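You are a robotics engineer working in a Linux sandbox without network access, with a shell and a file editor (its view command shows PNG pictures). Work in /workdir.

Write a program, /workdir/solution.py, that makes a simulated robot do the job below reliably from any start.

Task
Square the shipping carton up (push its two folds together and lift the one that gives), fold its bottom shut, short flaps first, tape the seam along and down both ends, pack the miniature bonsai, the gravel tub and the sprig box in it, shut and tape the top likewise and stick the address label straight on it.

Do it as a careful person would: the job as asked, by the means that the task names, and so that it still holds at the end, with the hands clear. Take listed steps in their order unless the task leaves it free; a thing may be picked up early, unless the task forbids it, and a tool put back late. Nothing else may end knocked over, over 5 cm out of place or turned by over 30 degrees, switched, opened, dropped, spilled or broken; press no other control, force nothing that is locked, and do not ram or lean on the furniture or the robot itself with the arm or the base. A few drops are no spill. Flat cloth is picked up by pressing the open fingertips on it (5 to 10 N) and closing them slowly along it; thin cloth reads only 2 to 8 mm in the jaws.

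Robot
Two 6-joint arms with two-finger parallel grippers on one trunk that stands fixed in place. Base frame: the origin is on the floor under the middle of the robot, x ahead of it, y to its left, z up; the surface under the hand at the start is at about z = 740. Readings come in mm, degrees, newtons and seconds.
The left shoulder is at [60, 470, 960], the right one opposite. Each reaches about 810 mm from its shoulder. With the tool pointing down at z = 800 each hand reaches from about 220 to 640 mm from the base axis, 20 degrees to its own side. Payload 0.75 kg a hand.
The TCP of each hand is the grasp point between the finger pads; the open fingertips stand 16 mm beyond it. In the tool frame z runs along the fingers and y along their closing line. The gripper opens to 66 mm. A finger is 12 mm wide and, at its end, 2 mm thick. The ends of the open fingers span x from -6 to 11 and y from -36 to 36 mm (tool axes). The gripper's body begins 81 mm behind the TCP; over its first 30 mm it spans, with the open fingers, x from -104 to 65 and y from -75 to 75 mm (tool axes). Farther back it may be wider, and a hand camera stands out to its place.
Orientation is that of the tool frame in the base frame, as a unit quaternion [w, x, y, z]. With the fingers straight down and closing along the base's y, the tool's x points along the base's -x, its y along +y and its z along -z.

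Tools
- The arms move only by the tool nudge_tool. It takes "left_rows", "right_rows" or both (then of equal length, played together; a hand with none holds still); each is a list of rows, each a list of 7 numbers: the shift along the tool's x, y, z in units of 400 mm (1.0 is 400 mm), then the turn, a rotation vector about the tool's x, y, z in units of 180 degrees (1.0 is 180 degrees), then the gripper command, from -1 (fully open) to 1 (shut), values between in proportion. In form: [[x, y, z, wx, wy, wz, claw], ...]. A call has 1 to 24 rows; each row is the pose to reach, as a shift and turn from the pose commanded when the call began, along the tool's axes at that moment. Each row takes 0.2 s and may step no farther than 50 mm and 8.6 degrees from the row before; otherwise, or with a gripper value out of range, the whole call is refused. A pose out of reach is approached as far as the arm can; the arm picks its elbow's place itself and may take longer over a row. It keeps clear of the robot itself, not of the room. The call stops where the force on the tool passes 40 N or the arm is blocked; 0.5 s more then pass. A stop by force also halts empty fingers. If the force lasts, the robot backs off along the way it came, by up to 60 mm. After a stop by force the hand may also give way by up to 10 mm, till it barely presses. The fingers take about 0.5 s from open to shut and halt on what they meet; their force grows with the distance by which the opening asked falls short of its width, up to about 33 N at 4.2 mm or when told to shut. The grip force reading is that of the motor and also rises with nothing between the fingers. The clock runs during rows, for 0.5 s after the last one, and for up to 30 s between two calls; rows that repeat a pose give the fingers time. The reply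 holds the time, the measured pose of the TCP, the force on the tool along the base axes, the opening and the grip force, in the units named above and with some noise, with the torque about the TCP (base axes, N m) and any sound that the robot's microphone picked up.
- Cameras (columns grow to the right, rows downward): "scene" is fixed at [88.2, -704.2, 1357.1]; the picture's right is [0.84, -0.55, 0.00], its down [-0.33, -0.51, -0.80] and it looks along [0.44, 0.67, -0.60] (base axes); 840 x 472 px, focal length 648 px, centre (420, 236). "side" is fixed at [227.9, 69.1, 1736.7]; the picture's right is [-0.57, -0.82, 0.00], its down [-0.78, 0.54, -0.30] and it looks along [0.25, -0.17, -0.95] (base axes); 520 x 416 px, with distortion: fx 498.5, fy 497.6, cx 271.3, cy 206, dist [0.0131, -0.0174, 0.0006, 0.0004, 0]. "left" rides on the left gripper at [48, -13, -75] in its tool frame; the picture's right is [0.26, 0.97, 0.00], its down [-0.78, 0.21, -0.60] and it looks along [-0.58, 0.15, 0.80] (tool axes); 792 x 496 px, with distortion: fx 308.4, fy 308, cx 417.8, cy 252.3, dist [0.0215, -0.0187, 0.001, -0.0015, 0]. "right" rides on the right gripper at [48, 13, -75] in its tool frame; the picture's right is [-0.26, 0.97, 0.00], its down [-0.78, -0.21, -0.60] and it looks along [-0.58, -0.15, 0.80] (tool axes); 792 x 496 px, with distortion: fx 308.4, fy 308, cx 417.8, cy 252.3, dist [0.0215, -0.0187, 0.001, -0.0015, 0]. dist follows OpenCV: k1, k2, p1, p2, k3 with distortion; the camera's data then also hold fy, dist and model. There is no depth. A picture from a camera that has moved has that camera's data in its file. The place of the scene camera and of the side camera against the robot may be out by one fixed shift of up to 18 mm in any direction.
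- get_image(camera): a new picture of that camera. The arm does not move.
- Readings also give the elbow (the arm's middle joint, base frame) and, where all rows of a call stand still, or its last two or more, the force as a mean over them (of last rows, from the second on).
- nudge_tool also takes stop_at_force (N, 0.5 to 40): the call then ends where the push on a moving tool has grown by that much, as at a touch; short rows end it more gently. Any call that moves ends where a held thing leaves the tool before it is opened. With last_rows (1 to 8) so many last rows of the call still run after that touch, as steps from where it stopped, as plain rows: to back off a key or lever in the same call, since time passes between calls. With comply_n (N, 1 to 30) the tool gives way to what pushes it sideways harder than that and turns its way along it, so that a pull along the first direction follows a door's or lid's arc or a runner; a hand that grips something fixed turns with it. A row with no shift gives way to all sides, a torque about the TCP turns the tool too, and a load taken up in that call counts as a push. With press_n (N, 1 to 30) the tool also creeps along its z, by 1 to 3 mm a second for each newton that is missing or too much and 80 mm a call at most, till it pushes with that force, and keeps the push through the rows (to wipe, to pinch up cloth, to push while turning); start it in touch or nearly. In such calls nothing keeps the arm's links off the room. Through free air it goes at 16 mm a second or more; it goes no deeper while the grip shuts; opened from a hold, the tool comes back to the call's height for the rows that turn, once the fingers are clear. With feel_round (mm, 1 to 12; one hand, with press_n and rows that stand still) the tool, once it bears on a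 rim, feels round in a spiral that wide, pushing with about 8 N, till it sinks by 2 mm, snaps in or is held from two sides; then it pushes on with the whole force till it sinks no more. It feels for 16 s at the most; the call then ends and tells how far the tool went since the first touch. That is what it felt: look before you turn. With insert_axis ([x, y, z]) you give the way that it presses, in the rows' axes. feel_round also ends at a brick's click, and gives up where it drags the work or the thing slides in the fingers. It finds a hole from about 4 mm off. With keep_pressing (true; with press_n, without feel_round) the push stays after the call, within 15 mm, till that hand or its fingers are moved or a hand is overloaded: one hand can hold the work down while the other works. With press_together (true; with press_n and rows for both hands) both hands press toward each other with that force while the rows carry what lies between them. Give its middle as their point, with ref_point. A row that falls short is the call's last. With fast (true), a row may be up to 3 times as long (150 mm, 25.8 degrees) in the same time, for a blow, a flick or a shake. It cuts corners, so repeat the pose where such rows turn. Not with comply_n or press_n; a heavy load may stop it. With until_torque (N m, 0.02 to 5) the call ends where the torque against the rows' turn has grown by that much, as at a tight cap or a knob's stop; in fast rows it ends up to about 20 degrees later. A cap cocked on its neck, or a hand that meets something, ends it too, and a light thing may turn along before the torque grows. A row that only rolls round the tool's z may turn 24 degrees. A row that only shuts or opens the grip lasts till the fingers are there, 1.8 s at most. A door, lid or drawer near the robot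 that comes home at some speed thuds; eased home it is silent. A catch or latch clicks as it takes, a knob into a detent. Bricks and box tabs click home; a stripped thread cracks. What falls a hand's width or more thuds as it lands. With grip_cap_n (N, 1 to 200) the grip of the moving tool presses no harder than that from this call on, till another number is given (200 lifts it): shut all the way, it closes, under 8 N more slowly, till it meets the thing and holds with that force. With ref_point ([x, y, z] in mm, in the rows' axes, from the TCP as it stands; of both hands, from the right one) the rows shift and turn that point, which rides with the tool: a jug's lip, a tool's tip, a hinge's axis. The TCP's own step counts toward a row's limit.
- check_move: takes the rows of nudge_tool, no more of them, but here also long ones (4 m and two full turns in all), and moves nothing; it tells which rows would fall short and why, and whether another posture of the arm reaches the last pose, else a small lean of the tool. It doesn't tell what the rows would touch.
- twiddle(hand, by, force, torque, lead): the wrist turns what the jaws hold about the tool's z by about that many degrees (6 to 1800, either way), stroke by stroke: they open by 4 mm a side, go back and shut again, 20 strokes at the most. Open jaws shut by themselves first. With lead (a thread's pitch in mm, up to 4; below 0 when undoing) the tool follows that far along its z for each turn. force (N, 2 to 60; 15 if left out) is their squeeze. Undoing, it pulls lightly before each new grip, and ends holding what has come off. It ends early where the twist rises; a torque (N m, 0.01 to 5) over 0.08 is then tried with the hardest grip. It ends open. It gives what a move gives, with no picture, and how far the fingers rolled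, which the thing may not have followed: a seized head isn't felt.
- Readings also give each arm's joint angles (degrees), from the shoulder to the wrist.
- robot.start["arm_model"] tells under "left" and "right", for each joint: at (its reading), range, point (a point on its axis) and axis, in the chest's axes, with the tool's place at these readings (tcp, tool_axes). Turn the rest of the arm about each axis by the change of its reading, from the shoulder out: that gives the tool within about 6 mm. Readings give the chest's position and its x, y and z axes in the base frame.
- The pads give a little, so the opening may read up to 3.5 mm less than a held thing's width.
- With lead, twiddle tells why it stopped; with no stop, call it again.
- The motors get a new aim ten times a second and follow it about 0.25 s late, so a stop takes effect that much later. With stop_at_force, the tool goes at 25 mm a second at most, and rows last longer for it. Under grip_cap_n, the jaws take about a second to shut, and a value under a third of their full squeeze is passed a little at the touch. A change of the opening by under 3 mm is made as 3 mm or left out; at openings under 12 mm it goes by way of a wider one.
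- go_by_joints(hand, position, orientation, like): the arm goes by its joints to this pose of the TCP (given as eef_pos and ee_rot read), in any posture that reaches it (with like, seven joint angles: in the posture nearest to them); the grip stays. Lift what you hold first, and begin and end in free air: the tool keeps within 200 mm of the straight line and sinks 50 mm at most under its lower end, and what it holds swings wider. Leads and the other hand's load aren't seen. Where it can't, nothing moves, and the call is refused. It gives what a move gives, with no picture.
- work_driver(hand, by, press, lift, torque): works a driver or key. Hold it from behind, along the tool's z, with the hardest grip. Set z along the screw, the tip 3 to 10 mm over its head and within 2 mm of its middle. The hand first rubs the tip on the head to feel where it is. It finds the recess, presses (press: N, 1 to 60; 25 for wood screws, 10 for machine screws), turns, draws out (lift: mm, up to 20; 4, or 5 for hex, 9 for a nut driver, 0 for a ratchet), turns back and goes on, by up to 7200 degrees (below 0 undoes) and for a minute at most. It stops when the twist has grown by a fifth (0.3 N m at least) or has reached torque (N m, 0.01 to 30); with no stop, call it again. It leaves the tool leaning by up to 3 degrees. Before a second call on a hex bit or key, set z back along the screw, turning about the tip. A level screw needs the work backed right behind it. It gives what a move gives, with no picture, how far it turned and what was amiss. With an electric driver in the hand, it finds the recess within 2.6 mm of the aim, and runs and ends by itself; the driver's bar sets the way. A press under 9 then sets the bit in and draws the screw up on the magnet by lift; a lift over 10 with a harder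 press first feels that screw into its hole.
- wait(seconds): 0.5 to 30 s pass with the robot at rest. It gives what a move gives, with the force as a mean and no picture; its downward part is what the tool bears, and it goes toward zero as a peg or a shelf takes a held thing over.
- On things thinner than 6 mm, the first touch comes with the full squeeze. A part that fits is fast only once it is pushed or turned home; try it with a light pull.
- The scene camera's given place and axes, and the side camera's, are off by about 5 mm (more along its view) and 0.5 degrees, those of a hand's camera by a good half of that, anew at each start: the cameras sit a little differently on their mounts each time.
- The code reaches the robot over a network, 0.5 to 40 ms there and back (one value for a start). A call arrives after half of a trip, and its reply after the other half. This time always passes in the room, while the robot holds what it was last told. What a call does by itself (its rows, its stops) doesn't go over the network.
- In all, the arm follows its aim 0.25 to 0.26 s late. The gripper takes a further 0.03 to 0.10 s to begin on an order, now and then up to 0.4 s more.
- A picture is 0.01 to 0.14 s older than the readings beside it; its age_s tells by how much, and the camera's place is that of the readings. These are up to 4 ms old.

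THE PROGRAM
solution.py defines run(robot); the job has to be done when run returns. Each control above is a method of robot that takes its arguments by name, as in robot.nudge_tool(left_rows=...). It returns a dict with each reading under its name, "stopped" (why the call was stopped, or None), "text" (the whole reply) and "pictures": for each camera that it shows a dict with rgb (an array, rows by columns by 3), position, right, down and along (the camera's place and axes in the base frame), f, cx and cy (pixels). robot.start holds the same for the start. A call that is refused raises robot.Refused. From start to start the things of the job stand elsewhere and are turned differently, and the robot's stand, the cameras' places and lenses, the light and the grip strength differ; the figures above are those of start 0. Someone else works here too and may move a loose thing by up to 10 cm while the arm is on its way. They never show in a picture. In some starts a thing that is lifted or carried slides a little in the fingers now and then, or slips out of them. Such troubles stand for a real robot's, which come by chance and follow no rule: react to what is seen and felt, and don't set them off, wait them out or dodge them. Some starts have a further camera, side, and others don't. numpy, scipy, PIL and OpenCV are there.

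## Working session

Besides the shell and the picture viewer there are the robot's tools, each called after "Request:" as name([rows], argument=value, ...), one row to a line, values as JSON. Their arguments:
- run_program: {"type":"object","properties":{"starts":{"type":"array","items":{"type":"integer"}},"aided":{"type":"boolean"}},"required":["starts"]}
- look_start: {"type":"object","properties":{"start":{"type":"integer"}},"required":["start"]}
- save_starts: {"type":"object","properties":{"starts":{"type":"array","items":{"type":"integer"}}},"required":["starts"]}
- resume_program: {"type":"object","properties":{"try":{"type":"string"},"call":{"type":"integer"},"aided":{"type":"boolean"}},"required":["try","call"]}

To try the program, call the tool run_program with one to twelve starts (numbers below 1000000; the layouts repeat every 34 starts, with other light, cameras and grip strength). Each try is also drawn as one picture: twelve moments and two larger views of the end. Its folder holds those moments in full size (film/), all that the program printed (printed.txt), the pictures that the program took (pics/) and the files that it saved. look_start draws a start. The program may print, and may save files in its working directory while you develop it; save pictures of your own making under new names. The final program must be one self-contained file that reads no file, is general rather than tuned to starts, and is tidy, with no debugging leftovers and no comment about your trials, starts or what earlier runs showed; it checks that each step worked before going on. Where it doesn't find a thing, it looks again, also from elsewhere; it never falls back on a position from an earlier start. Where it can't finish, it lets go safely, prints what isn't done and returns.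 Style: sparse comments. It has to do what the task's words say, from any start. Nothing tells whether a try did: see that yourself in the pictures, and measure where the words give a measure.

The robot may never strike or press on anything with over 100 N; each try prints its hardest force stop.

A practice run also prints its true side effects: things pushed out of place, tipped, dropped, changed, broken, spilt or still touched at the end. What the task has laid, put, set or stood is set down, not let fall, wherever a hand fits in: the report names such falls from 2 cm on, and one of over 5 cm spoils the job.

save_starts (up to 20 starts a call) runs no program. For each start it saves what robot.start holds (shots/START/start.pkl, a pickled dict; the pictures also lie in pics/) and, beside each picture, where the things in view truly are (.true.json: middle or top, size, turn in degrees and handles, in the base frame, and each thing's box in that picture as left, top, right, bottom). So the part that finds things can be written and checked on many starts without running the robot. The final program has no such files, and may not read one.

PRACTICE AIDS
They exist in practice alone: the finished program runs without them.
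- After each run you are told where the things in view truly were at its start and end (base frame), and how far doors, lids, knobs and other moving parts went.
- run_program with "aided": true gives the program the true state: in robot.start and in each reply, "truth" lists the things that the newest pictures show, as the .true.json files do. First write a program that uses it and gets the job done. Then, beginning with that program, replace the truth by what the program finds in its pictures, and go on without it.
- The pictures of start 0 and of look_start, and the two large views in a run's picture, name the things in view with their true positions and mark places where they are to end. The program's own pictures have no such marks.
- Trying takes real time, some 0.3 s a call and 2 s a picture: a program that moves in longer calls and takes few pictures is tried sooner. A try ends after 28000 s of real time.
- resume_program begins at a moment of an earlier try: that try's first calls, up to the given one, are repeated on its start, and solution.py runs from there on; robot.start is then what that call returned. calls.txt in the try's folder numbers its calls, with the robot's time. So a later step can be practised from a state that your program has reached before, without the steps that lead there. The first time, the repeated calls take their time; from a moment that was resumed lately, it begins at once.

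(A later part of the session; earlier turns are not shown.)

```bash
cd /workdir && cat src/c_see.py dev/off.py tmp/t1.py
```

```text
#: Seeing
def camera_axes(picture):
    u,_,v=np.linalg.svd(np.array([picture['right'],picture['down'],picture['along']],float).T)
    return u@v
def ramp(x,low,high): return np.clip((x-low)/(high-low),0,1)
def colour_is(kind,colours):
    """How well balanced colours (log red/green, log green/blue, log brightness) suit a kind of surface."""
    a,b,light=np.moveaxis(colours,-1,0)
    if kind=='table': return ramp(-a,.12,.22)*ramp(-np.abs(b),-.3,-.2)
    if kind=='solid': return 1-colour_is('table',colours)
    if kind=='card': return ramp(a+b,.16,.3)*ramp(a,-.02,.06)*ramp(b-.4*a,-.1,0)
    if kind=='red': return ramp(a,.4,.6)*ramp(-np.abs(b),-.45,-.33)
    if kind=='green': return ramp(-a,.15,.3)*ramp(b,.22,.4)
    if kind=='purple': return ramp(a,0,.12)*ramp(-b,.12,.28)
    if kind=='white': return ramp(-np.hypot(a,b),-.24,-.14)*ramp(light,-.1,.15)
    return ramp(-np.hypot(a,b),-.26,-.16)*ramp(-light,.35,.6)

class View:
    """A picture with balanced colours, the true place of its camera and the arms as they stood."""
    def __init__(self,rig,name,picture):
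        self.name=name; self.given=(np.array(picture['position'],float),camera_axes(picture))
        self.focal=np.array([picture['f'],picture.get('fy',picture['f'])]); self.centre=np.array([picture['cx'],picture['cy']])-.5
        self.dist=np.array(picture.get('dist',[0]*5),float); self.rgb=cv2.GaussianBlur(picture['rgb'].astype(np.float32),(0,0),.7)
        logs=np.log(self.rgb+8); colours=np.dstack([logs[...,0]-logs[...,1],logs[...,1]-logs[...,2],logs.mean(2)])
        teal=colours[::4,::4][(colours[::4,::4,0]<-.18)&(np.abs(colours[::4,::4,1])<.25)&(colours[::4,::4,2]>4)]
        count,tint=rig.tints.get(name,(500,np.array([0,0,4.9])))
        if len(teal)>count: tint=np.median(teal,0)-[-.36,.03,0]; rig.tints[name]=(min(len(teal),6000),tint)
        self.colours=colours-tint.astype(np.float32)
        balls=[arm_balls(arm.hand,arm.q,arm.opening) for arm in rig.arms.values()]
        self.balls=np.vstack([np.c_[centres[0],radii] for centres,radii in balls])
        if name=='scene': self.place(rig.scene_error)
        else:
            arm=rig[name]; self.lens=arm.lens; R=self.given[1]@arm.lens[1].T
            self.angles=arm.refined(arm.angles,self.given[0]-R@arm.lens[0],R); self.place(np.r_[arm.offset,arm.mount])
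        self.balls=self.balls[norm(self.balls[:,:3]-self.p,axis=1)>self.balls[:,3]+12]
    def place(self,error):
        if self.name=='scene': self.p,self.R=self.given[0]+error[:3],spin(error[3:])@self.given[1]
        else:
            p,R=fk(self.name,self.angles+error[:6]); self.p,self.R=p+R@(self.lens[0]+error[6:9]),R@spin(error[9:])@self.lens[1]
    def pixels(self,points):
        local=(points-self.p)@self.R; x,y=np.moveaxis(np.clip(local[...,:2]/np.maximum(local[...,2:],1),-4,4),-1,0)
        k=self.dist; r2=np.minimum(x*x+y*y,3.2); radial=1+r2*(k[0]+r2*(k[1]+r2*k[4]))
        bent=[x*radial+2*k[2]*x*y+k[3]*(r2+2*x*x),y*radial+k[2]*(r2+2*y*y)+2*k[3]*x*y]
        return np.stack(bent,-1)*self.focal+self.centre
    def shows(self,points):
        """Whether points lie within the picture and not behind an arm."""
        uv=self.pixels(points); rays=points-self.p; depth=norm(rays,axis=-1,keepdims=True); to_balls=self.balls[:,:3]-self.p; along=rays@to_balls.T/depth
        hidden=((to_balls**2).sum(1)-along**2<self.balls[:,3]**2)&(along>0)&(along<depth+self.balls[:,3])
        return (rays@self.R[:,2]>15)&(uv>3).all(-1)&(uv<np.array(self.rgb.shape[1::-1])-4).all(-1)&~hidden.any(-1)
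    def sample(self,image,uv): return cv2.remap(image,uv.astype(np.float32),None,cv2.INTER_LINEAR,borderMode=cv2.BORDER_REPLICATE)
    def votes(self,kind,points):
        """+1 where a grid of points shows that kind of surface, -1 where it shows another, 0 where it is hidden."""
        colours=self.sample(self.colours,self.pixels(points)); known=self.shows(points)*(1 if kind=='dark' else 1-colour_is('dark',colours))
        return (2*colour_is(kind,colours)-1)*known,known

def slab(corner,a,b,c): ring=corner+np.array([a*0,a,a+b,b]); return np.array([ring,ring+c])
def brick(low,high): low=np.array(low,float); return slab(low,*np.diag(high-low))
def drum(x,y,z0,z1,r0,r1=None,n=20):
    angles=np.arange(n)*360/n
    return np.array([np.c_[x+r*cos(angles),y+r*sin(angles),np.full(n,z)] for z,r in((z0,r0),(z1,r1 or r0))])
def placed(parts,p,R): return [(kind,prism@R.T+p) for kind,prism in parts]
def faces(prism):
    """Outward normals and offsets of a prism's sides and two caps."""
    ring=prism[0]; cap=cross(ring[1]-ring[0],ring[2]-ring[1]); points=np.vstack([ring,prism[:,0]])
    normals=unit(np.vstack([cross(np.roll(ring,-1,0)-ring,prism[1]-ring),cap,cap]))
    normals*=np.sign(((points-prism.mean((0,1)))*normals).sum(1))[:,None]
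    return normals,(normals*points).sum(1)
def entry(eye,rays,planes):
    """Where along each ray a convex body begins; infinite if the ray misses it."""
    slope=rays@planes[0].T+1e-9; t=(planes[1]-planes[0]@eye)/slope
    near,far=np.where(slope<0,t,0).max(1),np.where(slope>0,t,np.inf).min(1)
    return np.where(near<far,near,np.inf)
def corners(parts): return np.vstack([prism.reshape(-1,3) for _,prism in parts])
def outline(view,parts,step):
    """Points on the visible outline of the parts, as weights on their corners, with outward directions and kinds."""
    points=corners(parts); planes=[faces(prism) for _,prism in parts]; rows=[]; first=0
    for number,(kind,prism) in enumerate(parts):
        n=prism.shape[1]; front=planes[number][0]@view.p>planes[number][1]
        for i in range(n if kind else 0):
            j=(i+1)%n
            for a,b,face in((i,j,n),(n+i,n+j,n+1),(j,n+j,j)):
                if front[i]!=front[face]:
                    count=int(norm(points[first+a]-points[first+b])/step+.5); rows+=[(first+a,first+b,(k+.5)/count,number) for k in range(count)]
        first+=2*n
    a,b,t,owner=np.array(rows).reshape(-1,4).T; a,b,owner=a.astype(int),b.astype(int),owner.astype(int); index=np.arange(len(t))
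    weights=np.zeros((len(t),len(points))); weights[index,a]=1-t; weights[index,b]=t
    on=weights@points; rays=on-view.p; along=unit(points[b]-points[a]); out=unit(cross(along,rays))
    out*=np.sign(((on-np.array([prism.mean((0,1)) for _,prism in parts])[owner])*out).sum(1))[:,None]
    margin=out*norm(rays,axis=1,keepdims=True)*4/view.focal[0]; kinds=np.array([kind for kind,_ in parts])[owner]; keep=view.shows(on)&view.shows(on+margin)
    for (kind,_),body in zip(parts,planes):
        keep&=entry(view.p,rays+margin,body)>np.where((kinds==kind)|(kinds=='solid'),9,1)
    uv=view.pixels(on); normal=unit((view.pixels(on+along)-uv)[:,::-1]*[1,-1]+1e-9)
    normal*=np.sign(((view.pixels(on+out)-uv)*normal).sum(1))[:,None]
    return weights[keep],uv[keep],normal[keep],kinds[keep]
def edges(view,parts,reach,step):
    """Where the picture shows the parts' outline, searched up to reach pixels to either side."""
    weights,uv,normal,kinds=outline(view,parts,step)
    if not len(uv): return weights,uv,normal,0
    offsets=np.arange(-reach-4,reach+4.1,.5); line=uv[:,None]+normal[:,None]*offsets[:,None]; colours=view.sample(view.colours,line); rgb=view.sample(view.rgb,line)
    inside=np.zeros(line.shape[:2]); dark=colour_is('dark',colours)*np.isin(kinds,('card','solid'))[:,None]
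    for kind in set(kinds): inside[kinds==kind]=colour_is(kind,colours[kinds==kind])
    inside*=1-dark; outside=(1-inside)*(1-dark); slope=norm(rgb[:,9:-7]-rgb[:,7:-9],axis=2)
    gate=np.maximum(inside[:,3:-13],inside[:,:-16])*np.minimum(outside[:,13:-3],outside[:,16:])
    peak=np.pad((slope[:,1:-1]>=slope[:,:-2])&(slope[:,1:-1]>=slope[:,2:]),((0,0),(1,1)))
    score=peak*(gate>.4)*(slope>4)*np.sqrt(slope)*gate/(1+(offsets[8:-8]/reach)**2); k=score.argmax(1); found=score.max(1)>0
    before,at,after=(slope[np.arange(len(k)),np.clip(k+i,0,slope.shape[1]-1)] for i in(-1,0,1))
    shift=offsets[8:-8][k]+.25*(before-after)/np.minimum(before-2*at+after,-1e-6)
    return weights[found],(uv+normal*shift[:,None])[found],normal[found],(found|(dark.max(1)<.5)).sum()
def solve(errors,x,guess,spread,scale,groups=None):
    """Robust least squares near a guess. Each group of errors may share a small shift of its picture."""
    J=np.stack([(errors(x+step)-errors(x-step))*5 for step in np.eye(len(x))*.1],1); e=errors(x); prior=1/np.asarray(spread,float)**2; start=x-guess
    if groups is not None: J=np.c_[J,groups]; prior=np.r_[prior,[1.5]*groups.shape[1]]; start=np.r_[start,np.zeros(groups.shape[1])]
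    step=np.zeros(len(prior))
    for width in scale*np.array([3,2,1.4,1,1,1]):
        weight=.25/(1+((e+J@step)/width)**2)**2; H=J.T@(J*weight[:,None])+np.diag(prior)
        step=-np.linalg.solve(H,J.T@(weight*e)+prior*start)
    return x+step[:len(x)],e+J@step,np.sqrt(np.diag(np.linalg.inv(H)))[:len(x)]
def fit(views,shape,guess,spread,reaches=(24,12,6,4),step=7.):
    """Fits the numbers of a shape to its outline. Returns them, the share of outline confirmed, and their uncertainty."""
    x=guess=np.array(guess,float)
    for reach in reaches:
        seen=[edges(view,shape(x),reach,step) for view in views]; total=sum(s[3] for s in seen)
        if sum(len(s[1]) for s in seen)<10: return guess,0.,np.array(spread,float)
        def errors(x):
            points=corners(shape(x))
            return np.concatenate([((view.pixels(weights@points)-uv)*normal).sum(1) for view,(weights,uv,normal,_) in zip(views,seen)])
        groups=np.vstack([np.kron(np.eye(len(views))[k],s[2]) for k,s in enumerate(seen)])
        x,left,doubt=solve(errors,x,guess,spread,max(1.5,reach/3),groups)
    return x,(np.abs(left)<2).sum()/total,doubt
def search(views,marks,low,high,heads,cell=5.):
    """Best place and heading on the table for marks (kind, points on the thing), with the share of votes for it."""
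    size=int(max(np.hypot(*points[:,:2].T).max() for _,points in marks)/cell)+1
    X,Y=np.meshgrid(*(np.arange(a-size*cell,b+(size+1)*cell,cell) for a,b in zip(low,high))); layers=[]
    for kind,points in marks:
        heights=np.round(points[:,2]/6)*6
        for z in set(heights):
            votes,known=np.sum([view.votes(kind,np.dstack([X,Y,X*0+TABLE+z])) for view in views],0)
            layers.append(((votes/(known+.5)).astype(np.float32),points[heights==z]))
    best=(-2,None)
    for head in heads:
        score=0
        for votes,points in layers:
            kernel=np.zeros((2*size+1,)*2,np.float32); i,j=(np.round(points@rz(head).T/cell).astype(int)+size).T[:2]; np.add.at(kernel,(j,i),1)
            score=score+cv2.matchTemplate(votes,kernel,cv2.TM_CCORR)
        j,i=np.unravel_index(score.argmax(),score.shape); share=score[j,i]/sum(len(points) for _,points in marks)
        if share>best[0]: best=(share,np.array([low[0]+i*cell,low[1]+j*cell,head]))
    return best[::-1]
def patch(x0,x1,y0,y1,z,step=10):
    return np.array([(x,y,z) for x in np.linspace(x0,x1,int((x1-x0)/step)+1) for y in np.linspace(y0,y1,int((y1-y0)/step)+1)],float)

class Carton:
    """The carton's state. u runs along the seam, v across it and z along the tube; the flaps at +z are the ones worked on."""
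    BOARD,FLAP,TOP=3.5,76.3,57.2
    def __init__(self,x,y,head,shear=90.,lying=False,closed_below=False):
        self.x,self.y,self.head,self.shear,self.lying,self.closed_below=x,y,head,shear,lying,closed_below
        self.left=self.right=self.front=self.back=0.
    def but(self,**changes): other=copy(self); vars(other).update(changes); return other
    def toward(self,goal,t): return self.but(**{key:getattr(self,key)*(1-t)+getattr(goal,key)*t for key in('x','y','head')})
    @property
    def d(self): return level(self.head)
    @property
    def v(self): return level(self.head+90)
    @property
    def mid(self): return np.array([self.x,self.y,TABLE+(self.TOP if self.closed_below else 131.5)])
    def at(self,u,v,z):
        """A point from the standing carton's middle, or from the table under the lying carton's lower wall."""
        return np.array([self.x,self.y,TABLE if self.lying else self.mid[2]])+self.d*u+self.v*v+UP*z
    def wall(self,name):
        """Middle, outward and lengthwise direction, length and hinge height of a wall of the standing carton."""
        slant=level(self.head+self.shear); sign=-1 if name in('left','front') else 1
        if name in('left','right'): middle,out,along,length,hinge=self.d*110,level(self.head+self.shear-90),slant,150,51.8
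        else: middle,out,along,length,hinge=slant*75,self.v,self.d,220,55.7
        return self.mid+sign*(middle+out*self.BOARD/2),sign*out,along,length,hinge
    def flap(self,name,angle,radius,off=0.,along=0.):
        middle,out,way,_,hinge=self.wall(name)
        return middle+UP*hinge+radius*(UP*cos(angle)-out*sin(angle))+off*(out*cos(angle)+UP*sin(angle))+way*along
    def parts(self):
        boards=[]
        for name in('left','right','front','back'):
            middle,out,along,length,hinge=self.wall(name); width=length-(7 if length<200 else 5)
            boards.append(slab(middle-along*length/2-out*self.BOARD/2-UP*hinge,along*length,UP*2*hinge,out*self.BOARD))
            for up,angle in((UP,getattr(self,name)),(-UP,90*self.closed_below)):
                way,thick=up*cos(angle)-out*sin(angle),(out*cos(angle)+up*sin(angle))*self.BOARD
                boards.append(slab(middle+up*hinge-along*width/2-thick/2,along*width,way*self.FLAP,thick))
        boards=np.array(boards)
        if self.lying: boards=(boards-self.mid)@spin(self.d*90).T+self.at(75*cos(self.shear),0,self.BOARD+75*sin(self.shear))
        return [('card',board) for board in boards]
    def block(self):
        local=(corners(self.parts())-self.mid)@rz(self.head); low,high=local.min(0),local.max(0)
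        return block(self.mid+rz(self.head)@(low+high)/2,self.head,high-low)
    def marks(self):
        t=np.array(list(product((.08,.36,.64,.92),repeat=2))); boards=[board.mean(0) for _,board in self.but(x=0,y=0,head=0).parts()]
        return [('card',np.vstack([b[0]+t[:,:1]*(b[1]-b[0])+t[:,1:]*(b[3]-b[0]) for b in boards])-UP*TABLE)]
    def fitted(self,views,reaches=(24,12,6,4),**spreads):
        keys={'x':25,'y':25,'head':8,**spreads}
        def state(x): return self.but(**dict(zip(keys,x)))
        x,share,doubt=fit(views,lambda x:state(x).parts(),[getattr(self,key) for key in keys],list(keys.values()),reaches)
        return state(x),share,dict(zip(keys,doubt))
# offline helpers: rebuild Views from logs
import sys,pickle,glob,json,time,os
os.chdir('/workdir')
for f in sorted(glob.glob('src/[a-y]_*.py')): exec(compile(open(f).read(),f,'exec'))
def DBG(*a,**k): pass
np.set_printoptions(suppress=True,linewidth=190,precision=1)
DQ={7:{'left':[.57,-.08,.19,-1.95,.07,-.21],'right':[-1.09,.26,.15,4.09,-1.73,1.7]},1:{'left':[.08,.22,-.36,-.13,.24,3.56],'right':[-.11,-.09,.37,.55,-.93,.25]}}
def rundir(d): return sorted(glob.glob(f'runs/{d}*'))[0]
def load(d):
    L=[l for l in pickle.load(open(rundir(d)+'/log.pkl','rb')) if l[0]!='note']
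    for n,kw,r in L:
        for p in r['pictures'].values(): p['rgb']=cv2.imdecode(p['rgb'],1)
    return L
def shot(s):
    st=pickle.load(open(f'shots/{s}/start.pkl','rb')); T={}
    for f in glob.glob(f'shots/{s}/pics/*.true.json'):
        for t in json.load(open(f))['things']: T[t['name']]=t
    st['truth']=list(T.values()); return st
class Fake:
    def __init__(s,st): s.start=st
def names(r): return {t['name'].replace('shipping carton ','').replace('shipping ',''):t for t in r.get('truth',[])}
def replay(L,rig):
    for i,(n,kw,r) in enumerate(L):
        if 'left_eef_pos' in r:
            for a in rig.arms.values(): a.update(r)
        if n in('get_image','start'):
            for c,p in r['pictures'].items():
                if c!='side': yield i,View(rig,c,p),names(r)
def draw(v,parts,reach=4,step=7.,z=1):
    im=cv2.resize(np.clip(v.rgb,0,255).astype(np.uint8)[...,::-1],None,fx=z,fy=z,interpolation=cv2.INTER_CUBIC)
    for u in outline(v,parts,step)[1]: cv2.circle(im,tuple(int(round((x+.5)*z-.5)) for x in u),1,(0,0,255),-1)
    for u in edges(v,parts,reach,step)[1]: cv2.circle(im,tuple(int(round((x+.5)*z-.5)) for x in u),1,(0,255,0),-1)
    return im
def mont(ims,cols,w,out='tmp/m.png'):
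    o=[cv2.resize(i,(w,int(w*i.shape[0]/i.shape[1])),interpolation=cv2.INTER_AREA if w<i.shape[1] else cv2.INTER_CUBIC) for i in ims]; H=max(i.shape[0] for i in o); o=[np.pad(i,((0,H-i.shape[0]),(0,0),(0,0))) for i in o]
    while len(o)%cols: o.append(o[0]*0)
    cv2.imwrite(out,np.vstack([np.hstack(o[i:i+cols]) for i in range(0,len(o),cols)]))
def crop(v,im,p,r,z=1):
    u=(v.pixels(np.array(p,float))*z).astype(int); im=np.pad(im,((r,r),(r,r),(0,0))); u=np.clip(u,0,[im.shape[1]-2*r,im.shape[0]-2*r]); return im[u[1]:u[1]+2*r,u[0]:u[0]+2*r]
exec(open('/workdir/dev/off.py').read())
for s in range(40):
    st=shot(s); rig=Rig(Fake(st)); t=time.time(); V=[View(rig,c,st['pictures'][c]) for c in('scene','left','right')]
    C=Carton(0,0,0,2,True); x,sh=search(V,C.marks(),(280,-340),(640,120),range(-130,-29,5),8); T=names(st).get('carton')
    C=C.but(x=x[0],y=x[1],head=x[2]); F,q,d=C.fitted(V[:1])
    print(s,x-[*T['centre'][:2],T['yaw']] if T else x,'%.2f'%sh,np.array([F.x,F.y,F.head])-[*T['centre'][:2],T['yaw']] if T else '','%.2f'%q,[ (rig.tints.get(c,(0,np.zeros(3)))[1]*100).round() for c in('scene','left')],'%.1fs'%(time.time()-t)) if s%2==0 or sh<.5 else 0
```

```bash
cd /workdir && for f in dev/x_sq.py dev/x_sq2.py dev/x_up.py dev/x_fold.py dev/shut.py dev/cap.py dev/gun.py dev/tape.py; do echo "#### $f"; cat $f; done
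```

```text
#### dev/x_sq.py
def corner(R,gap,v):
    return lowtip(R,gap)+R[:,0]*6*np.sign(R[:,0]@v)
def main(b):
    begin(b); c,d,v=cframe(b)
    zl=tilt(v+d*1.0,33); pl=c+d*0-v*142; RL=rolls('left',[pl+UP*40,pl+UP*140],zl,UP); tl=corner(RL,66,v)
    zr=tilt(-d+v*.3,31); pr=c+d*274-v*112; RR=rolls('right',[pr+UP*40,pr+UP*140],zr,UP); tr=lowtip(RR,66)
    b.play({'left':b.jline('left',pl-tl+UP*90,RL,66),'right':b.jline('right',pr-tr+UP*90,RR,66)})
    b.play({'left':b.line('left',pl-tl+UP*10),'right':b.line('right',pr-tr+UP*10)}); b.settle(*HANDS)
    b.play({'left':b.line('left',pl-tl-UP*8,step=5),'right':b.line('right',pr-tr-UP*8,step=5)}); S(b,'table')
    z={h:tipz(b,h)-TABLE for h in HANDS}; print(z); pl=pl+UP*z['left']-tl; pr=pr+UP*z['right']-tr
    b.play({'left':b.line('left',pl+UP*6,step=5)}); b.settle('left',tol=.7)
    b.move('left',pl+UP*6+v*19,step=4); S(b,'in','left'); print(tipz(b,'left')-TABLE-z['left'])
    b.move('left',pl-UP*2+v*20,step=3); S(b,'pin','left'); print(tipz(b,'left')-TABLE-z['left'])
    b.move('right',pr-UP*2,step=4); b.move('right',pr-UP*2-d*24,step=4); S(b,'under','right'); print(tipz(b,'right')-TABLE-z['right'])
    for t in (4,8,12,16,20):
        a=np.radians(t); b.move('right',pr-d*(24+min(t,12)*.8+142*(1-np.cos(a)))+UP*138*np.sin(a),step=4); S(b,f't{t}','left')
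    b.move('left',pl+UP*7+v*16,step=3); b.move('left',pl+UP*7-v*15,step=5); S(b,'lout','left')
    b.move('right',pr+UP*8-d*24,step=5); b.move('right',pr+UP*8+d*5,step=5); S(b,'rout','left'); b.wait(10); S(b,'wait','scene')
#### dev/x_sq2.py
def fold(c,d,t): a=np.radians(t); return c+d*(110+150*np.cos(a))+UP*(3.5+150*np.sin(a))
def main(b):
    b.look('scene'); c,d,v=cframe(b); pr,RR=b.aim('right'); pl,RL=b.aim('left')
    for k in (1,2):
        b.move('right',pr+UP*9*k-d*4*k,step=4); S(b,'more','left')
    b.move('right',pr-UP*22+d*4,step=6)
    b.play({'left':b.line('left',pl+UP*9,step=5)+b.line('left',pl+UP*12-v*25,start=(pl+UP*9,RL),step=9)})
    b.move('right',pr-UP*30+d*40,step=8); S(b,'free','scene'); c,d,v=cframe(b)
    b.play({h:b.line(h,b.aim(h)[0]+UP*110) for h in HANDS})
    zl=tilt(d,41); pl=c-d*122+UP*1-zl*16; RL=frame(zl,UP); RL=RL if RL[:,0]@v>0 else frame(zl,-UP)
    zr=tilt(-d,80); pr=c+d*285+UP*5-zr*16; RR=rolls('right',[pr],zr,v)
    if RR[:,0]@d>0: RR=frame(zr,-RR[:,1])
    b.play({'left':b.jline('left',pl+UP*80,RL,0),'right':b.jline('right',pr+UP*80,RR,66)})
    b.play({'left':b.line('left',pl),'right':b.line('right',pr)}); b.settle(*HANDS); S(b,'set','scene')
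    pl=pl+d*12; b.move('left',pl,step=6)
    def at(t,over): return fold(c,d,t)+d*(8-over)-UP*min(17,150*np.sin(np.radians(t))-3)-zr*16
    b.move('right',at(7,0),step=6); S(b,'touch','scene')
    for t,o in ((8,8),(10,14),(15,16),(25,14),(45,10),(70,8),(90,6),(100,6)):
        b.push['left']=d*min(o,10)*.6
        b.play({'right':b.line('right',at(t,o),step=8),'left':[b.aim('left')+(None,)]}); S(b,f't{t}','scene')
    b.push['left']=np.zeros(3)
    b.play({'right':b.line('right',at(100,-60),step=10),'left':b.line('left',pl-d*20)}); S(b,'rel','scene')
#### dev/x_up.py
def fold(c,d,t): a=np.radians(t); return c+d*(110+150*np.cos(a))+UP*(3.5+150*np.sin(a))
def main(b):
    b.look('scene'); c,d,v=cframe(b); pr,RR=b.aim('right'); pl,RL=b.aim('left'); b.push['left']=np.zeros(3); b.wait(4)
    f0=fold(c,d,98); P=[]
    for t in range(93,39,-5):
        M=ex(-v*np.radians(24*np.clip((75-t)/30,0,1))*np.sign(np.cross(v,UP)@-d)); P.append((fold(c,d,t)+d*(98-t)*.3+M@(pr-f0),M@RR,None))
    b.play({'right':P,'left':[(pl,RL,None)]})
    b.play({'right':b.line('right',b.aim('right')[0]+d*40+UP*90),'left':b.line('left',pl-d*20+UP*150)}); S(b,'free','scene')
    c,d,v,th=tube(b); th=th if th<70 else 46; c[2]=TABLE; a=np.radians(th); u=150*np.cos(a); mid=c+d*u/2+UP*(3.5+75*np.sin(a))
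    z=tilt(v+d*.75,8); g=c+d*(u-62)-v*120+UP*(12+150*np.sin(a)); end=np.array([385,-5,740+132.])
    def make(s):
        R=frame(z,UP*s); P=[(g-z*42,R,46),(g,R,46)]
        for t in np.linspace(0,1,14)[1:]:
            f=t*np.pi/2; M=ex(-d*f); m=mid+(end-mid)*t; m[2]=TABLE+132*np.sin(f)+(mid[2]-TABLE)*np.cos(f)+min(t*30,8)
            P.append((m+M@(g-mid),M@R,0))
        return P
    P=pick_roll('left',make); print(th,path_margin('left',P),P[-1][0])
    b.jmove('left',P[0][0]+UP*50,P[0][1],46); b.move('left',P[0][0]); b.settle('left'); b.move('left',g,step=15); b.grip('left',0,4); S(b,'pinch','scene')
    b.play({'left':P[2:8]}); S(b,'half','scene'); b.play({'left':P[8:]}); S(b,'up','scene')
    b.move('left',P[-1][0]-UP*7); S(b,'down','scene')
    c,d,v,th=tube(b); z=tilt(-d,55); g=c+d*72; g[2]=TABLE+264-14
    if c[2]<800: g=end+d*20-v*54+UP*118; th=46
    R=rolls('right',[g,g-z*60],z,v); b.jmove('right',g-z*70,R,44); b.settle('right'); b.move('right',g,step=15); b.grip('right',0,4); S(b,'both','scene')
    pl,RL=b.aim('left'); e=lambda t:150*(d*np.cos(np.radians(t))+v*np.sin(np.radians(t)))
    def to(t0,t1): b.play({h:[(p+s*(e(t)-e(th)),Q,None) for t in np.linspace(t0,t1,7)[1:]] for h,p,Q,s in(('left',pl,RL,.4),('right',g,R,-.6))}); S(b,f't{t1}','scene')
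    to(th,90); to(90,120); to(120,148); b.wait(3); to(148,100)
    b.grip('right',44); S(b,'rel','scene'); b.grip('left',44); S(b,'rel','scene')
#### dev/x_fold.py
def main(b):
    b.look('scene'); B=tbox(b); B.c+=B.d*3; K={'left':'k','right':'f'}
    def lg(h,a,off=5):
        R=orient(B.head-42+12*a/90,40+6*a/90,0) if h=='left' else orient(B.head+90,48+10*a/90,90)
        return tip(B.flap(K[h],a,np.interp(a,[0,90],[64,54]),off,-45),R),R,0
    b.play({h:b.line(h,b.aim(h)[0]+UP*80+B.d*30*SIDE[h]) for h in HANDS})
    b.play({h:b.jline(h,lg(h,0,25)[0]+UP*60,lg(h,0)[1],0) for h in HANDS})
    b.play({h:b.line(h,lg(h,0,14)[0]) for h in HANDS}); b.settle(*HANDS); S(b,'set','scene')
    for a0,a1 in((0,15),(15,30),(30,55),(55,80),(80,95)):
        for h in HANDS: b.push[h]=(B.flap(K[h],a1,0,0)-B.flap(K[h],a1,0,1))*min(5,2+a1/15)
        b.play({h:[lg(h,a) for a in np.linspace(a0,a1,5)] for h in HANDS}); S(b,f'a{a1}','scene')
    b.look('left'); b.look('right')
#### dev/shut.py
def ledge(B,h,a,dz=0):
    R=orient(B.head+(0 if h=='left' else 180),12*a/60,-90 if h=='left' else 90); return edge(B,h[0],a,R)+UP*dz,R,0
def poke(B,h,a,off=5,along=0):
    o=B.side(h[0])[0]; t=np.radians(np.interp(a,[15,100,135,165],[36,26,15,5])); R=frame(-UP*np.cos(t)-o*np.sin(t),o)@rz(np.radians(-30 if h=='left' else -150))
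    return tip(B.flap(h[0],a,np.interp(a,[50,100,150],[60,45,40]),off,along),R),R,0
def short_flaps(b,B,most):
    world(b,B)
    for h in HANDS: P=[ledge(B,h,a) for a in(0,30,60)]; print(posture(h,P)); travel(b,h,*ledge(B,h,0,35),P)
    b.play({h:b.line(h,ledge(B,h,0,6)[0]) for h in HANDS}); b.settle(*HANDS)
    for a in(0,8,16,26,40,60): b.play({h:b.line(h,*ledge(B,h,a,-2 if a==0 else -5),step=4) for h in HANDS})
    S(b,'edge','scene'); b.play({h:[ledge(B,h,a,4) for a in(50,40,30,20)]+[ledge(B,h,10,40)] for h in HANDS}); S(b,'rel','scene'); B=tbox(b); world(b,B)
    al={'left':0,'right':-30}
    for h in HANDS: P=[poke(B,h,a,5,al[h]) for a in range(15,150,20)]; print(posture(h,P)); p,R,g=poke(B,h,15,20,al[h]); travel(b,h,p+UP*45,R,0,P)
    b.play({h:b.line(h,poke(B,h,15,20,al[h])[0]) for h in HANDS}); b.settle(*HANDS)
    for a0,a1 in((15,60),(60,100),(100,150)):
        if a1>60:
            for h in HANDS: b.push[h]=B.side(h[0])[0]*2*(a1>100)-UP*2
        b.play({h:[poke(B,h,min(a,most[h]),5,al[h]) for a in np.linspace(a0,a1,7)] for h in HANDS}); S(b,f'a{a1}','scene')
    b.wait(15); b.push['left']=np.zeros(3); b.push['right']=-UP*2
    b.play({'left':[poke(B,'left',a) for a in np.linspace(145,70,8)],'right':[poke(B,'right',a,5,-30) for a in np.linspace(most['right'],94,8)]})
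    b.move('left',b.aim('left')[0]+UP*110-B.d*20); S(b,'short','scene'); return B
def pinch_pose(B,k,a,back=0.,r=57.,lean=15.):
    o=B.side(k)[0]; al,le=np.radians([a,lean]); up=UP*np.cos(al)-o*np.sin(al); z=B.d*np.cos(le)-up*np.sin(le)
    R=frame(z,np.cross(up,B.d)); return B.flap(k,a,r,0,-84)-z*back,R
def crease(b,B,k,a0=0,to=None):
    h='left'; world(b,B); then=[pinch_pose(to or B,k,a) for a in range(a0,71,10)]; print(posture(h,[pinch_pose(B,k,a0,65)]+then)); travel(b,h,*pinch_pose(B,k,a0,65),40,then); b.move(h,*pinch_pose(B,k,a0,50)); b.settle(h)
    b.move(h,*pinch_pose(B,k,a0),step=15); b.settle(h); b.grip(h,0,4); S(b,'pinch','scene',[h]); print(b.last['left_opening'])
    if to:
        b.play({h:[pinch_pose(Box(B.c+(to.c-B.c)*t,B.head+(to.head-B.head)*t,B.c[2]),k,a0)+(0,) for t in np.linspace(0,1,16)[1:]]}); B=to; b.settle(h); S(b,'moved','scene',[h])
    axis=np.cross(UP,-B.side(k)[0])
    for a0,a1 in((a0,20),(20,45),(45,70)):
        b.push[h]=-UP*8; b.twist[h]=axis*(.6-8*.057*np.sin(np.radians(a1)))
        b.play({h:[pinch_pose(B,k,a)+(0,) for a in np.linspace(a0,a1,7)[1:]]}); S(b,f'a{a1}','scene',[h])
    b.wait(15); b.push[h]=np.zeros(3); b.twist[h]=np.zeros(3)
    b.play({h:[pinch_pose(B,k,a)+(0,) for a in np.linspace(70,40,6)[1:]]}); b.grip(h,24)
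    b.move(h,*pinch_pose(B,k,40,65),step=15); S(b,'out','scene',[h]); return B
#### dev/cap.py
def capture(b,B):
    h='left'; R=orient(B.head,15,0)
    def hold(z,g): return B.at(-100,0,55.7+z)+R[:,2]*48-R[:,0]*25,R,g
    def height(): p,A=b.pose(h); return (p-A[:,2]*48+A[:,0]*25-B.c)[2]-55.7
    world(b,B,125); path=[hold(z,0) for z in(60,30,0)]; print(posture(h,path))
    travel(b,h,*hold(100,66),path); b.move(h,*hold(75,66)); b.settle(h); S(b,'over','left',[h])
    b.move(h,*hold(53,66),step=8); b.play({h:[hold(51,g) for g in(56,46,36,26,20,20)]}); S(b,'shut','scene',[h]); F=0
    for k in range(14):
        z=height(); F=np.clip(F+b.miss(h)[2]/comply(b,h)[2,2],0,22); print('%.1f %.1f'%(z,F))
        if z<5: break
        b.push[h]=-UP*F
        if z<43 and b.gap[h]: b.grip(h,0,2)
        b.play({h:[hold(z-d*(7 if b.gap[h] else 12),b.gap[h]) for d in(.5,1)]}); S(b,'z','scene',[h])
    for t,g in((19,24),(45,30)):
        R=orient(B.head,t,0); b.move(h,B.at(-55,0,58)-R[:,2]*16-R[:,0]*6,R,g); S(b,f't{t}','scene',[h])
def pick_gun(b,c,yaw):
    h='right'; G0=rz(np.radians(yaw)); p=np.array(c)+G0@[-42,-17,2]; o=[]
    for be in range(50,86,7):
        for ro in(-12,-6,0,6,12):
            R=G0@rx(np.radians(ro))@frame([np.cos(np.radians(be)),0,-np.sin(np.radians(be))],[0,-1,0])
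            m,q=posture(h,[(p+UP*z,R) for z in(0,60,160)]); o.append((min(m,10)-abs(ro)*.3-(be-50)*.1,be,ro,R))
    _,be,ro,R=max(o,key=lambda x:x[0]); print(be,ro); b.home=(p,R)
    travel(b,h,p+UP*80,R,50,[(p,R),(p+UP*160,R)]); b.move(h,p+UP*35); b.settle(h); b.move(h,p,step=12); b.settle(h); b.grip(h,0,5); S(b,'grip','right',[h])
    b.push[h]=UP*3; b.move(h,p+UP*80,step=15); b.move(h,p+UP*160,step=15); S(b,'gun','scene',[h]); b.look('right'); print(truth(b).get('red tape gun'),b.last['right_opening'])
#### dev/gun.py
ROL=np.array([144,-50,0.])
def gun_in_hand(b):
    t=truth(b)['red tape gun']; p,R=b.pose('right'); y=-R[:,1]; a=unit(np.array(t['centre'])-t['handles'][0]-17*y); y=unit(y-a*(a@y))
    G=np.stack([a,y,np.cross(a,y)],1); b.GP=G.T@(p-t['centre']); b.GR=G.T@R
    if np.linalg.norm(b.GP-[-42,-15,0])>25: print('nominal grip'); b.GP=np.array([-42,-15,0.]); b.GR=frame([.786,0,-.618],[0,-1,0])
    balls=np.array([(-130,-17,0,20),(-90,-17,0,20),(41,10,0,62),(100,-20,0,35),(140,-40,0,32)],float); balls[:,:3]=(balls[:,:3]-b.GP)@b.GR; b.load={'right':balls}
def gunpose(b,B,u,z,psi,v=0.):
    f=np.radians(psi); P=-B.d; a=-(P*np.cos(f)+UP*np.sin(f)); bb=-P*np.sin(f)+UP*np.cos(f); G=np.stack([a,bb,np.cross(a,bb)],1)
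    return B.at(u,v,z)+G@(b.GP-ROL),G@b.GR,None
def roller(b,B):
    p,R=b.pose('right'); x=p+R@b.GR.T@(ROL-b.GP)-B.c; return np.array([x@B.d,x@B.v,x[2]])
def G(b,B,tag,cams=('scene',)):
    for c in cams: b.look(c)
    snap(b); T=truth(b); F=b.force('right'); c=T.get('carton'); g=T.get('red tape gun'); I=lambda x:','.join('%d'%round(v) for v in x)
    new={n:t for n,t in T.items() if 'tape' in n and 'gun' not in n or 'strip' in n}
    tr=''
    if g:
        y=-b.pose('right')[1][:,1]; a=unit(np.array(g['centre'])-g['handles'][0]-17*y); x=g['centre']+a*144-50*unit(y-a*(a@y))-B.c; tr='('+I([x@B.d,x@B.v,x[2]])+')'
    print(tag,'#%d'%ncall(b),'rol',I(roller(b,B)),tr,'F',I([F@B.d,F@B.v,F[2]]),'L',I(b.force('left')),I(b.miss('left')),c and f"C{I(c['centre'])} y{c['yaw']:.0f} t{c['tilt']}",
      ' '.join('%.0f'%T[n]['now'] for n in T if n.startswith(('front','back')) and 'flap' in n),new or '',[l for l in b.last['text'].split('\n') if 'sound' in l or 'hear' in l or 'micro' in l] or '')
def roll(b,B,keys,tag,n=2):
    h='right'; keys=np.array([b.key]+keys,float); b.key=keys[-1]
    L=np.r_[0,np.cumsum(np.maximum(np.linalg.norm(np.diff(keys[:,:2],axis=0),axis=1)/5,abs(np.diff(keys[:,2]))/2)+1e-6)]; t=np.linspace(0,L[-1],int(L[-1])+2)[1:]
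    for k in np.stack([np.interp(t,L,x) for x in keys.T],1)[None]: b.play({h:[gunpose(b,B,*x) for x in k]})
    G(b,B,tag)
#### dev/tape.py
TOP=57.2
def stroke(b,B,keys,step=7.):
    h='right'; keys=np.array([b.key]+keys,float); b.key=keys[-1]; out=[]
    L=np.r_[0,np.cumsum(np.maximum(np.linalg.norm(np.diff(keys[:,:2],axis=0),axis=1)/step,abs(np.diff(keys[:,2]))/4)+1e-6)]; t=np.linspace(0,L[-1],int(L[-1])+2)[1:]
    for u,z,psi,fu,fz in np.stack([np.interp(t,L,x) for x in keys.T],1):
        p,R,_=gunpose(b,B,u,z,psi,b.vc); F=B.d*fu+UP*fz; b.push[h]=F+UP*3; b.twist[h]=np.cross(B.at(u,0,z)-p,F)/1000
        if b.play({h:[(p,ex(b.twist[h]*.085)@R,None)]}): return
        b.vc=np.clip(b.vc-.3*roller(b,B)[1],-8,8)
        if b.last.get('heard'): out.append('%s@%s'%(b.last['heard'],','.join('%d'%x for x in (u,z))))
    print('   ',*out,'vc %.1f'%b.vc)
def tape(b,B):
    h='right'; world(b,B,60,gun=False); travel(b,h,*gunpose(b,B,170,TOP+40,120)); b.push[h]=UP*3
    b.move(h,*gunpose(b,B,60,TOP+45,115)); b.settle(h,most=3); G(b,B,'show',['left','scene']); gun_in_hand(b); print(b.GP,b.GR[0]*100)
    b.move(h,*gunpose(b,B,150,TOP+35,130)); b.move(h,*gunpose(b,B,142,12,141)); b.settle(h,most=3); b.key=(142,12,141,0,0); b.vc=0; G(b,B,'near')
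    stroke(b,B,[(125.5,12,141,0,0)]); stroke(b,B,[(125.5,12,141,-4,0)]); stroke(b,B,[(125.5,12,141,-8,0)]); G(b,B,'touch')
    stroke(b,B,[(125.5,50,130,-8,0)],5); G(b,B,'wall')
    stroke(b,B,[(128,TOP+4,128,0,0),(129,TOP+22,126,0,0)]); G(b,B,'up')
    stroke(b,B,[(103,TOP+22,124,0,0),(103,TOP+12,124,0,-2)]); stroke(b,B,[(103,TOP+12,124,0,-8)]); G(b,B,'corner')
    stroke(b,B,[(-20,TOP+12,88,0,-8)],5); G(b,B,'half')
    p,R=b.aim('left'); b.push['left']=np.zeros(3); b.move('left',p+UP*14,step=8)
    RL=orient(B.head-42,48,0); at=lambda z:B.at(-52,57,TOP+z)-RL[:,2]*16-RL[:,0]*6
    b.move('left',at(16),RL,30,step=20); b.move('left',at(3)); b.settle('left'); b.push['left']=-UP*10; b.move('left',at(0)); G(b,B,'steady')
    stroke(b,B,[(-104,TOP+12,54,0,-8)],5); G(b,B,'top')
    stroke(b,B,[(-108,TOP+15,37,0,-2),(-130,TOP+15,34,0,0),(-128,TOP-6,33,1,0)]); G(b,B,'round'); b.push['left']=-UP*10-B.d*3
    stroke(b,B,[(-125.5,TOP-8,32,8,0),(-125.5,10,32,8,0)],5); G(b,B,'end wall')
    stroke(b,B,[(-125.5,10,56,7,0)]); G(b,B,'cut'); b.push['left']=-UP*10
    stroke(b,B,[(-150,20,55,0,0),(-150,TOP+60,60,0,0)],30); b.move(h,*gunpose(b,B,150,TOP+120,110)); b.push['left']=np.zeros(3); b.move('left',at(70)); G(b,B,'away')
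def put_gun(b,B):
    h='right'; p,R=b.home; world(b,B,60,gun=False); travel(b,h,p+UP*130,R); b.push[h]=UP*3; b.move(h,p+UP*30,step=20); b.settle(h); b.push[h]=np.zeros(3); b.move(h,p-UP*2,step=8); b.grip(h,40); b.load={}
    b.move(h,p+UP*90); S(b,'gun back','scene',[h])
```

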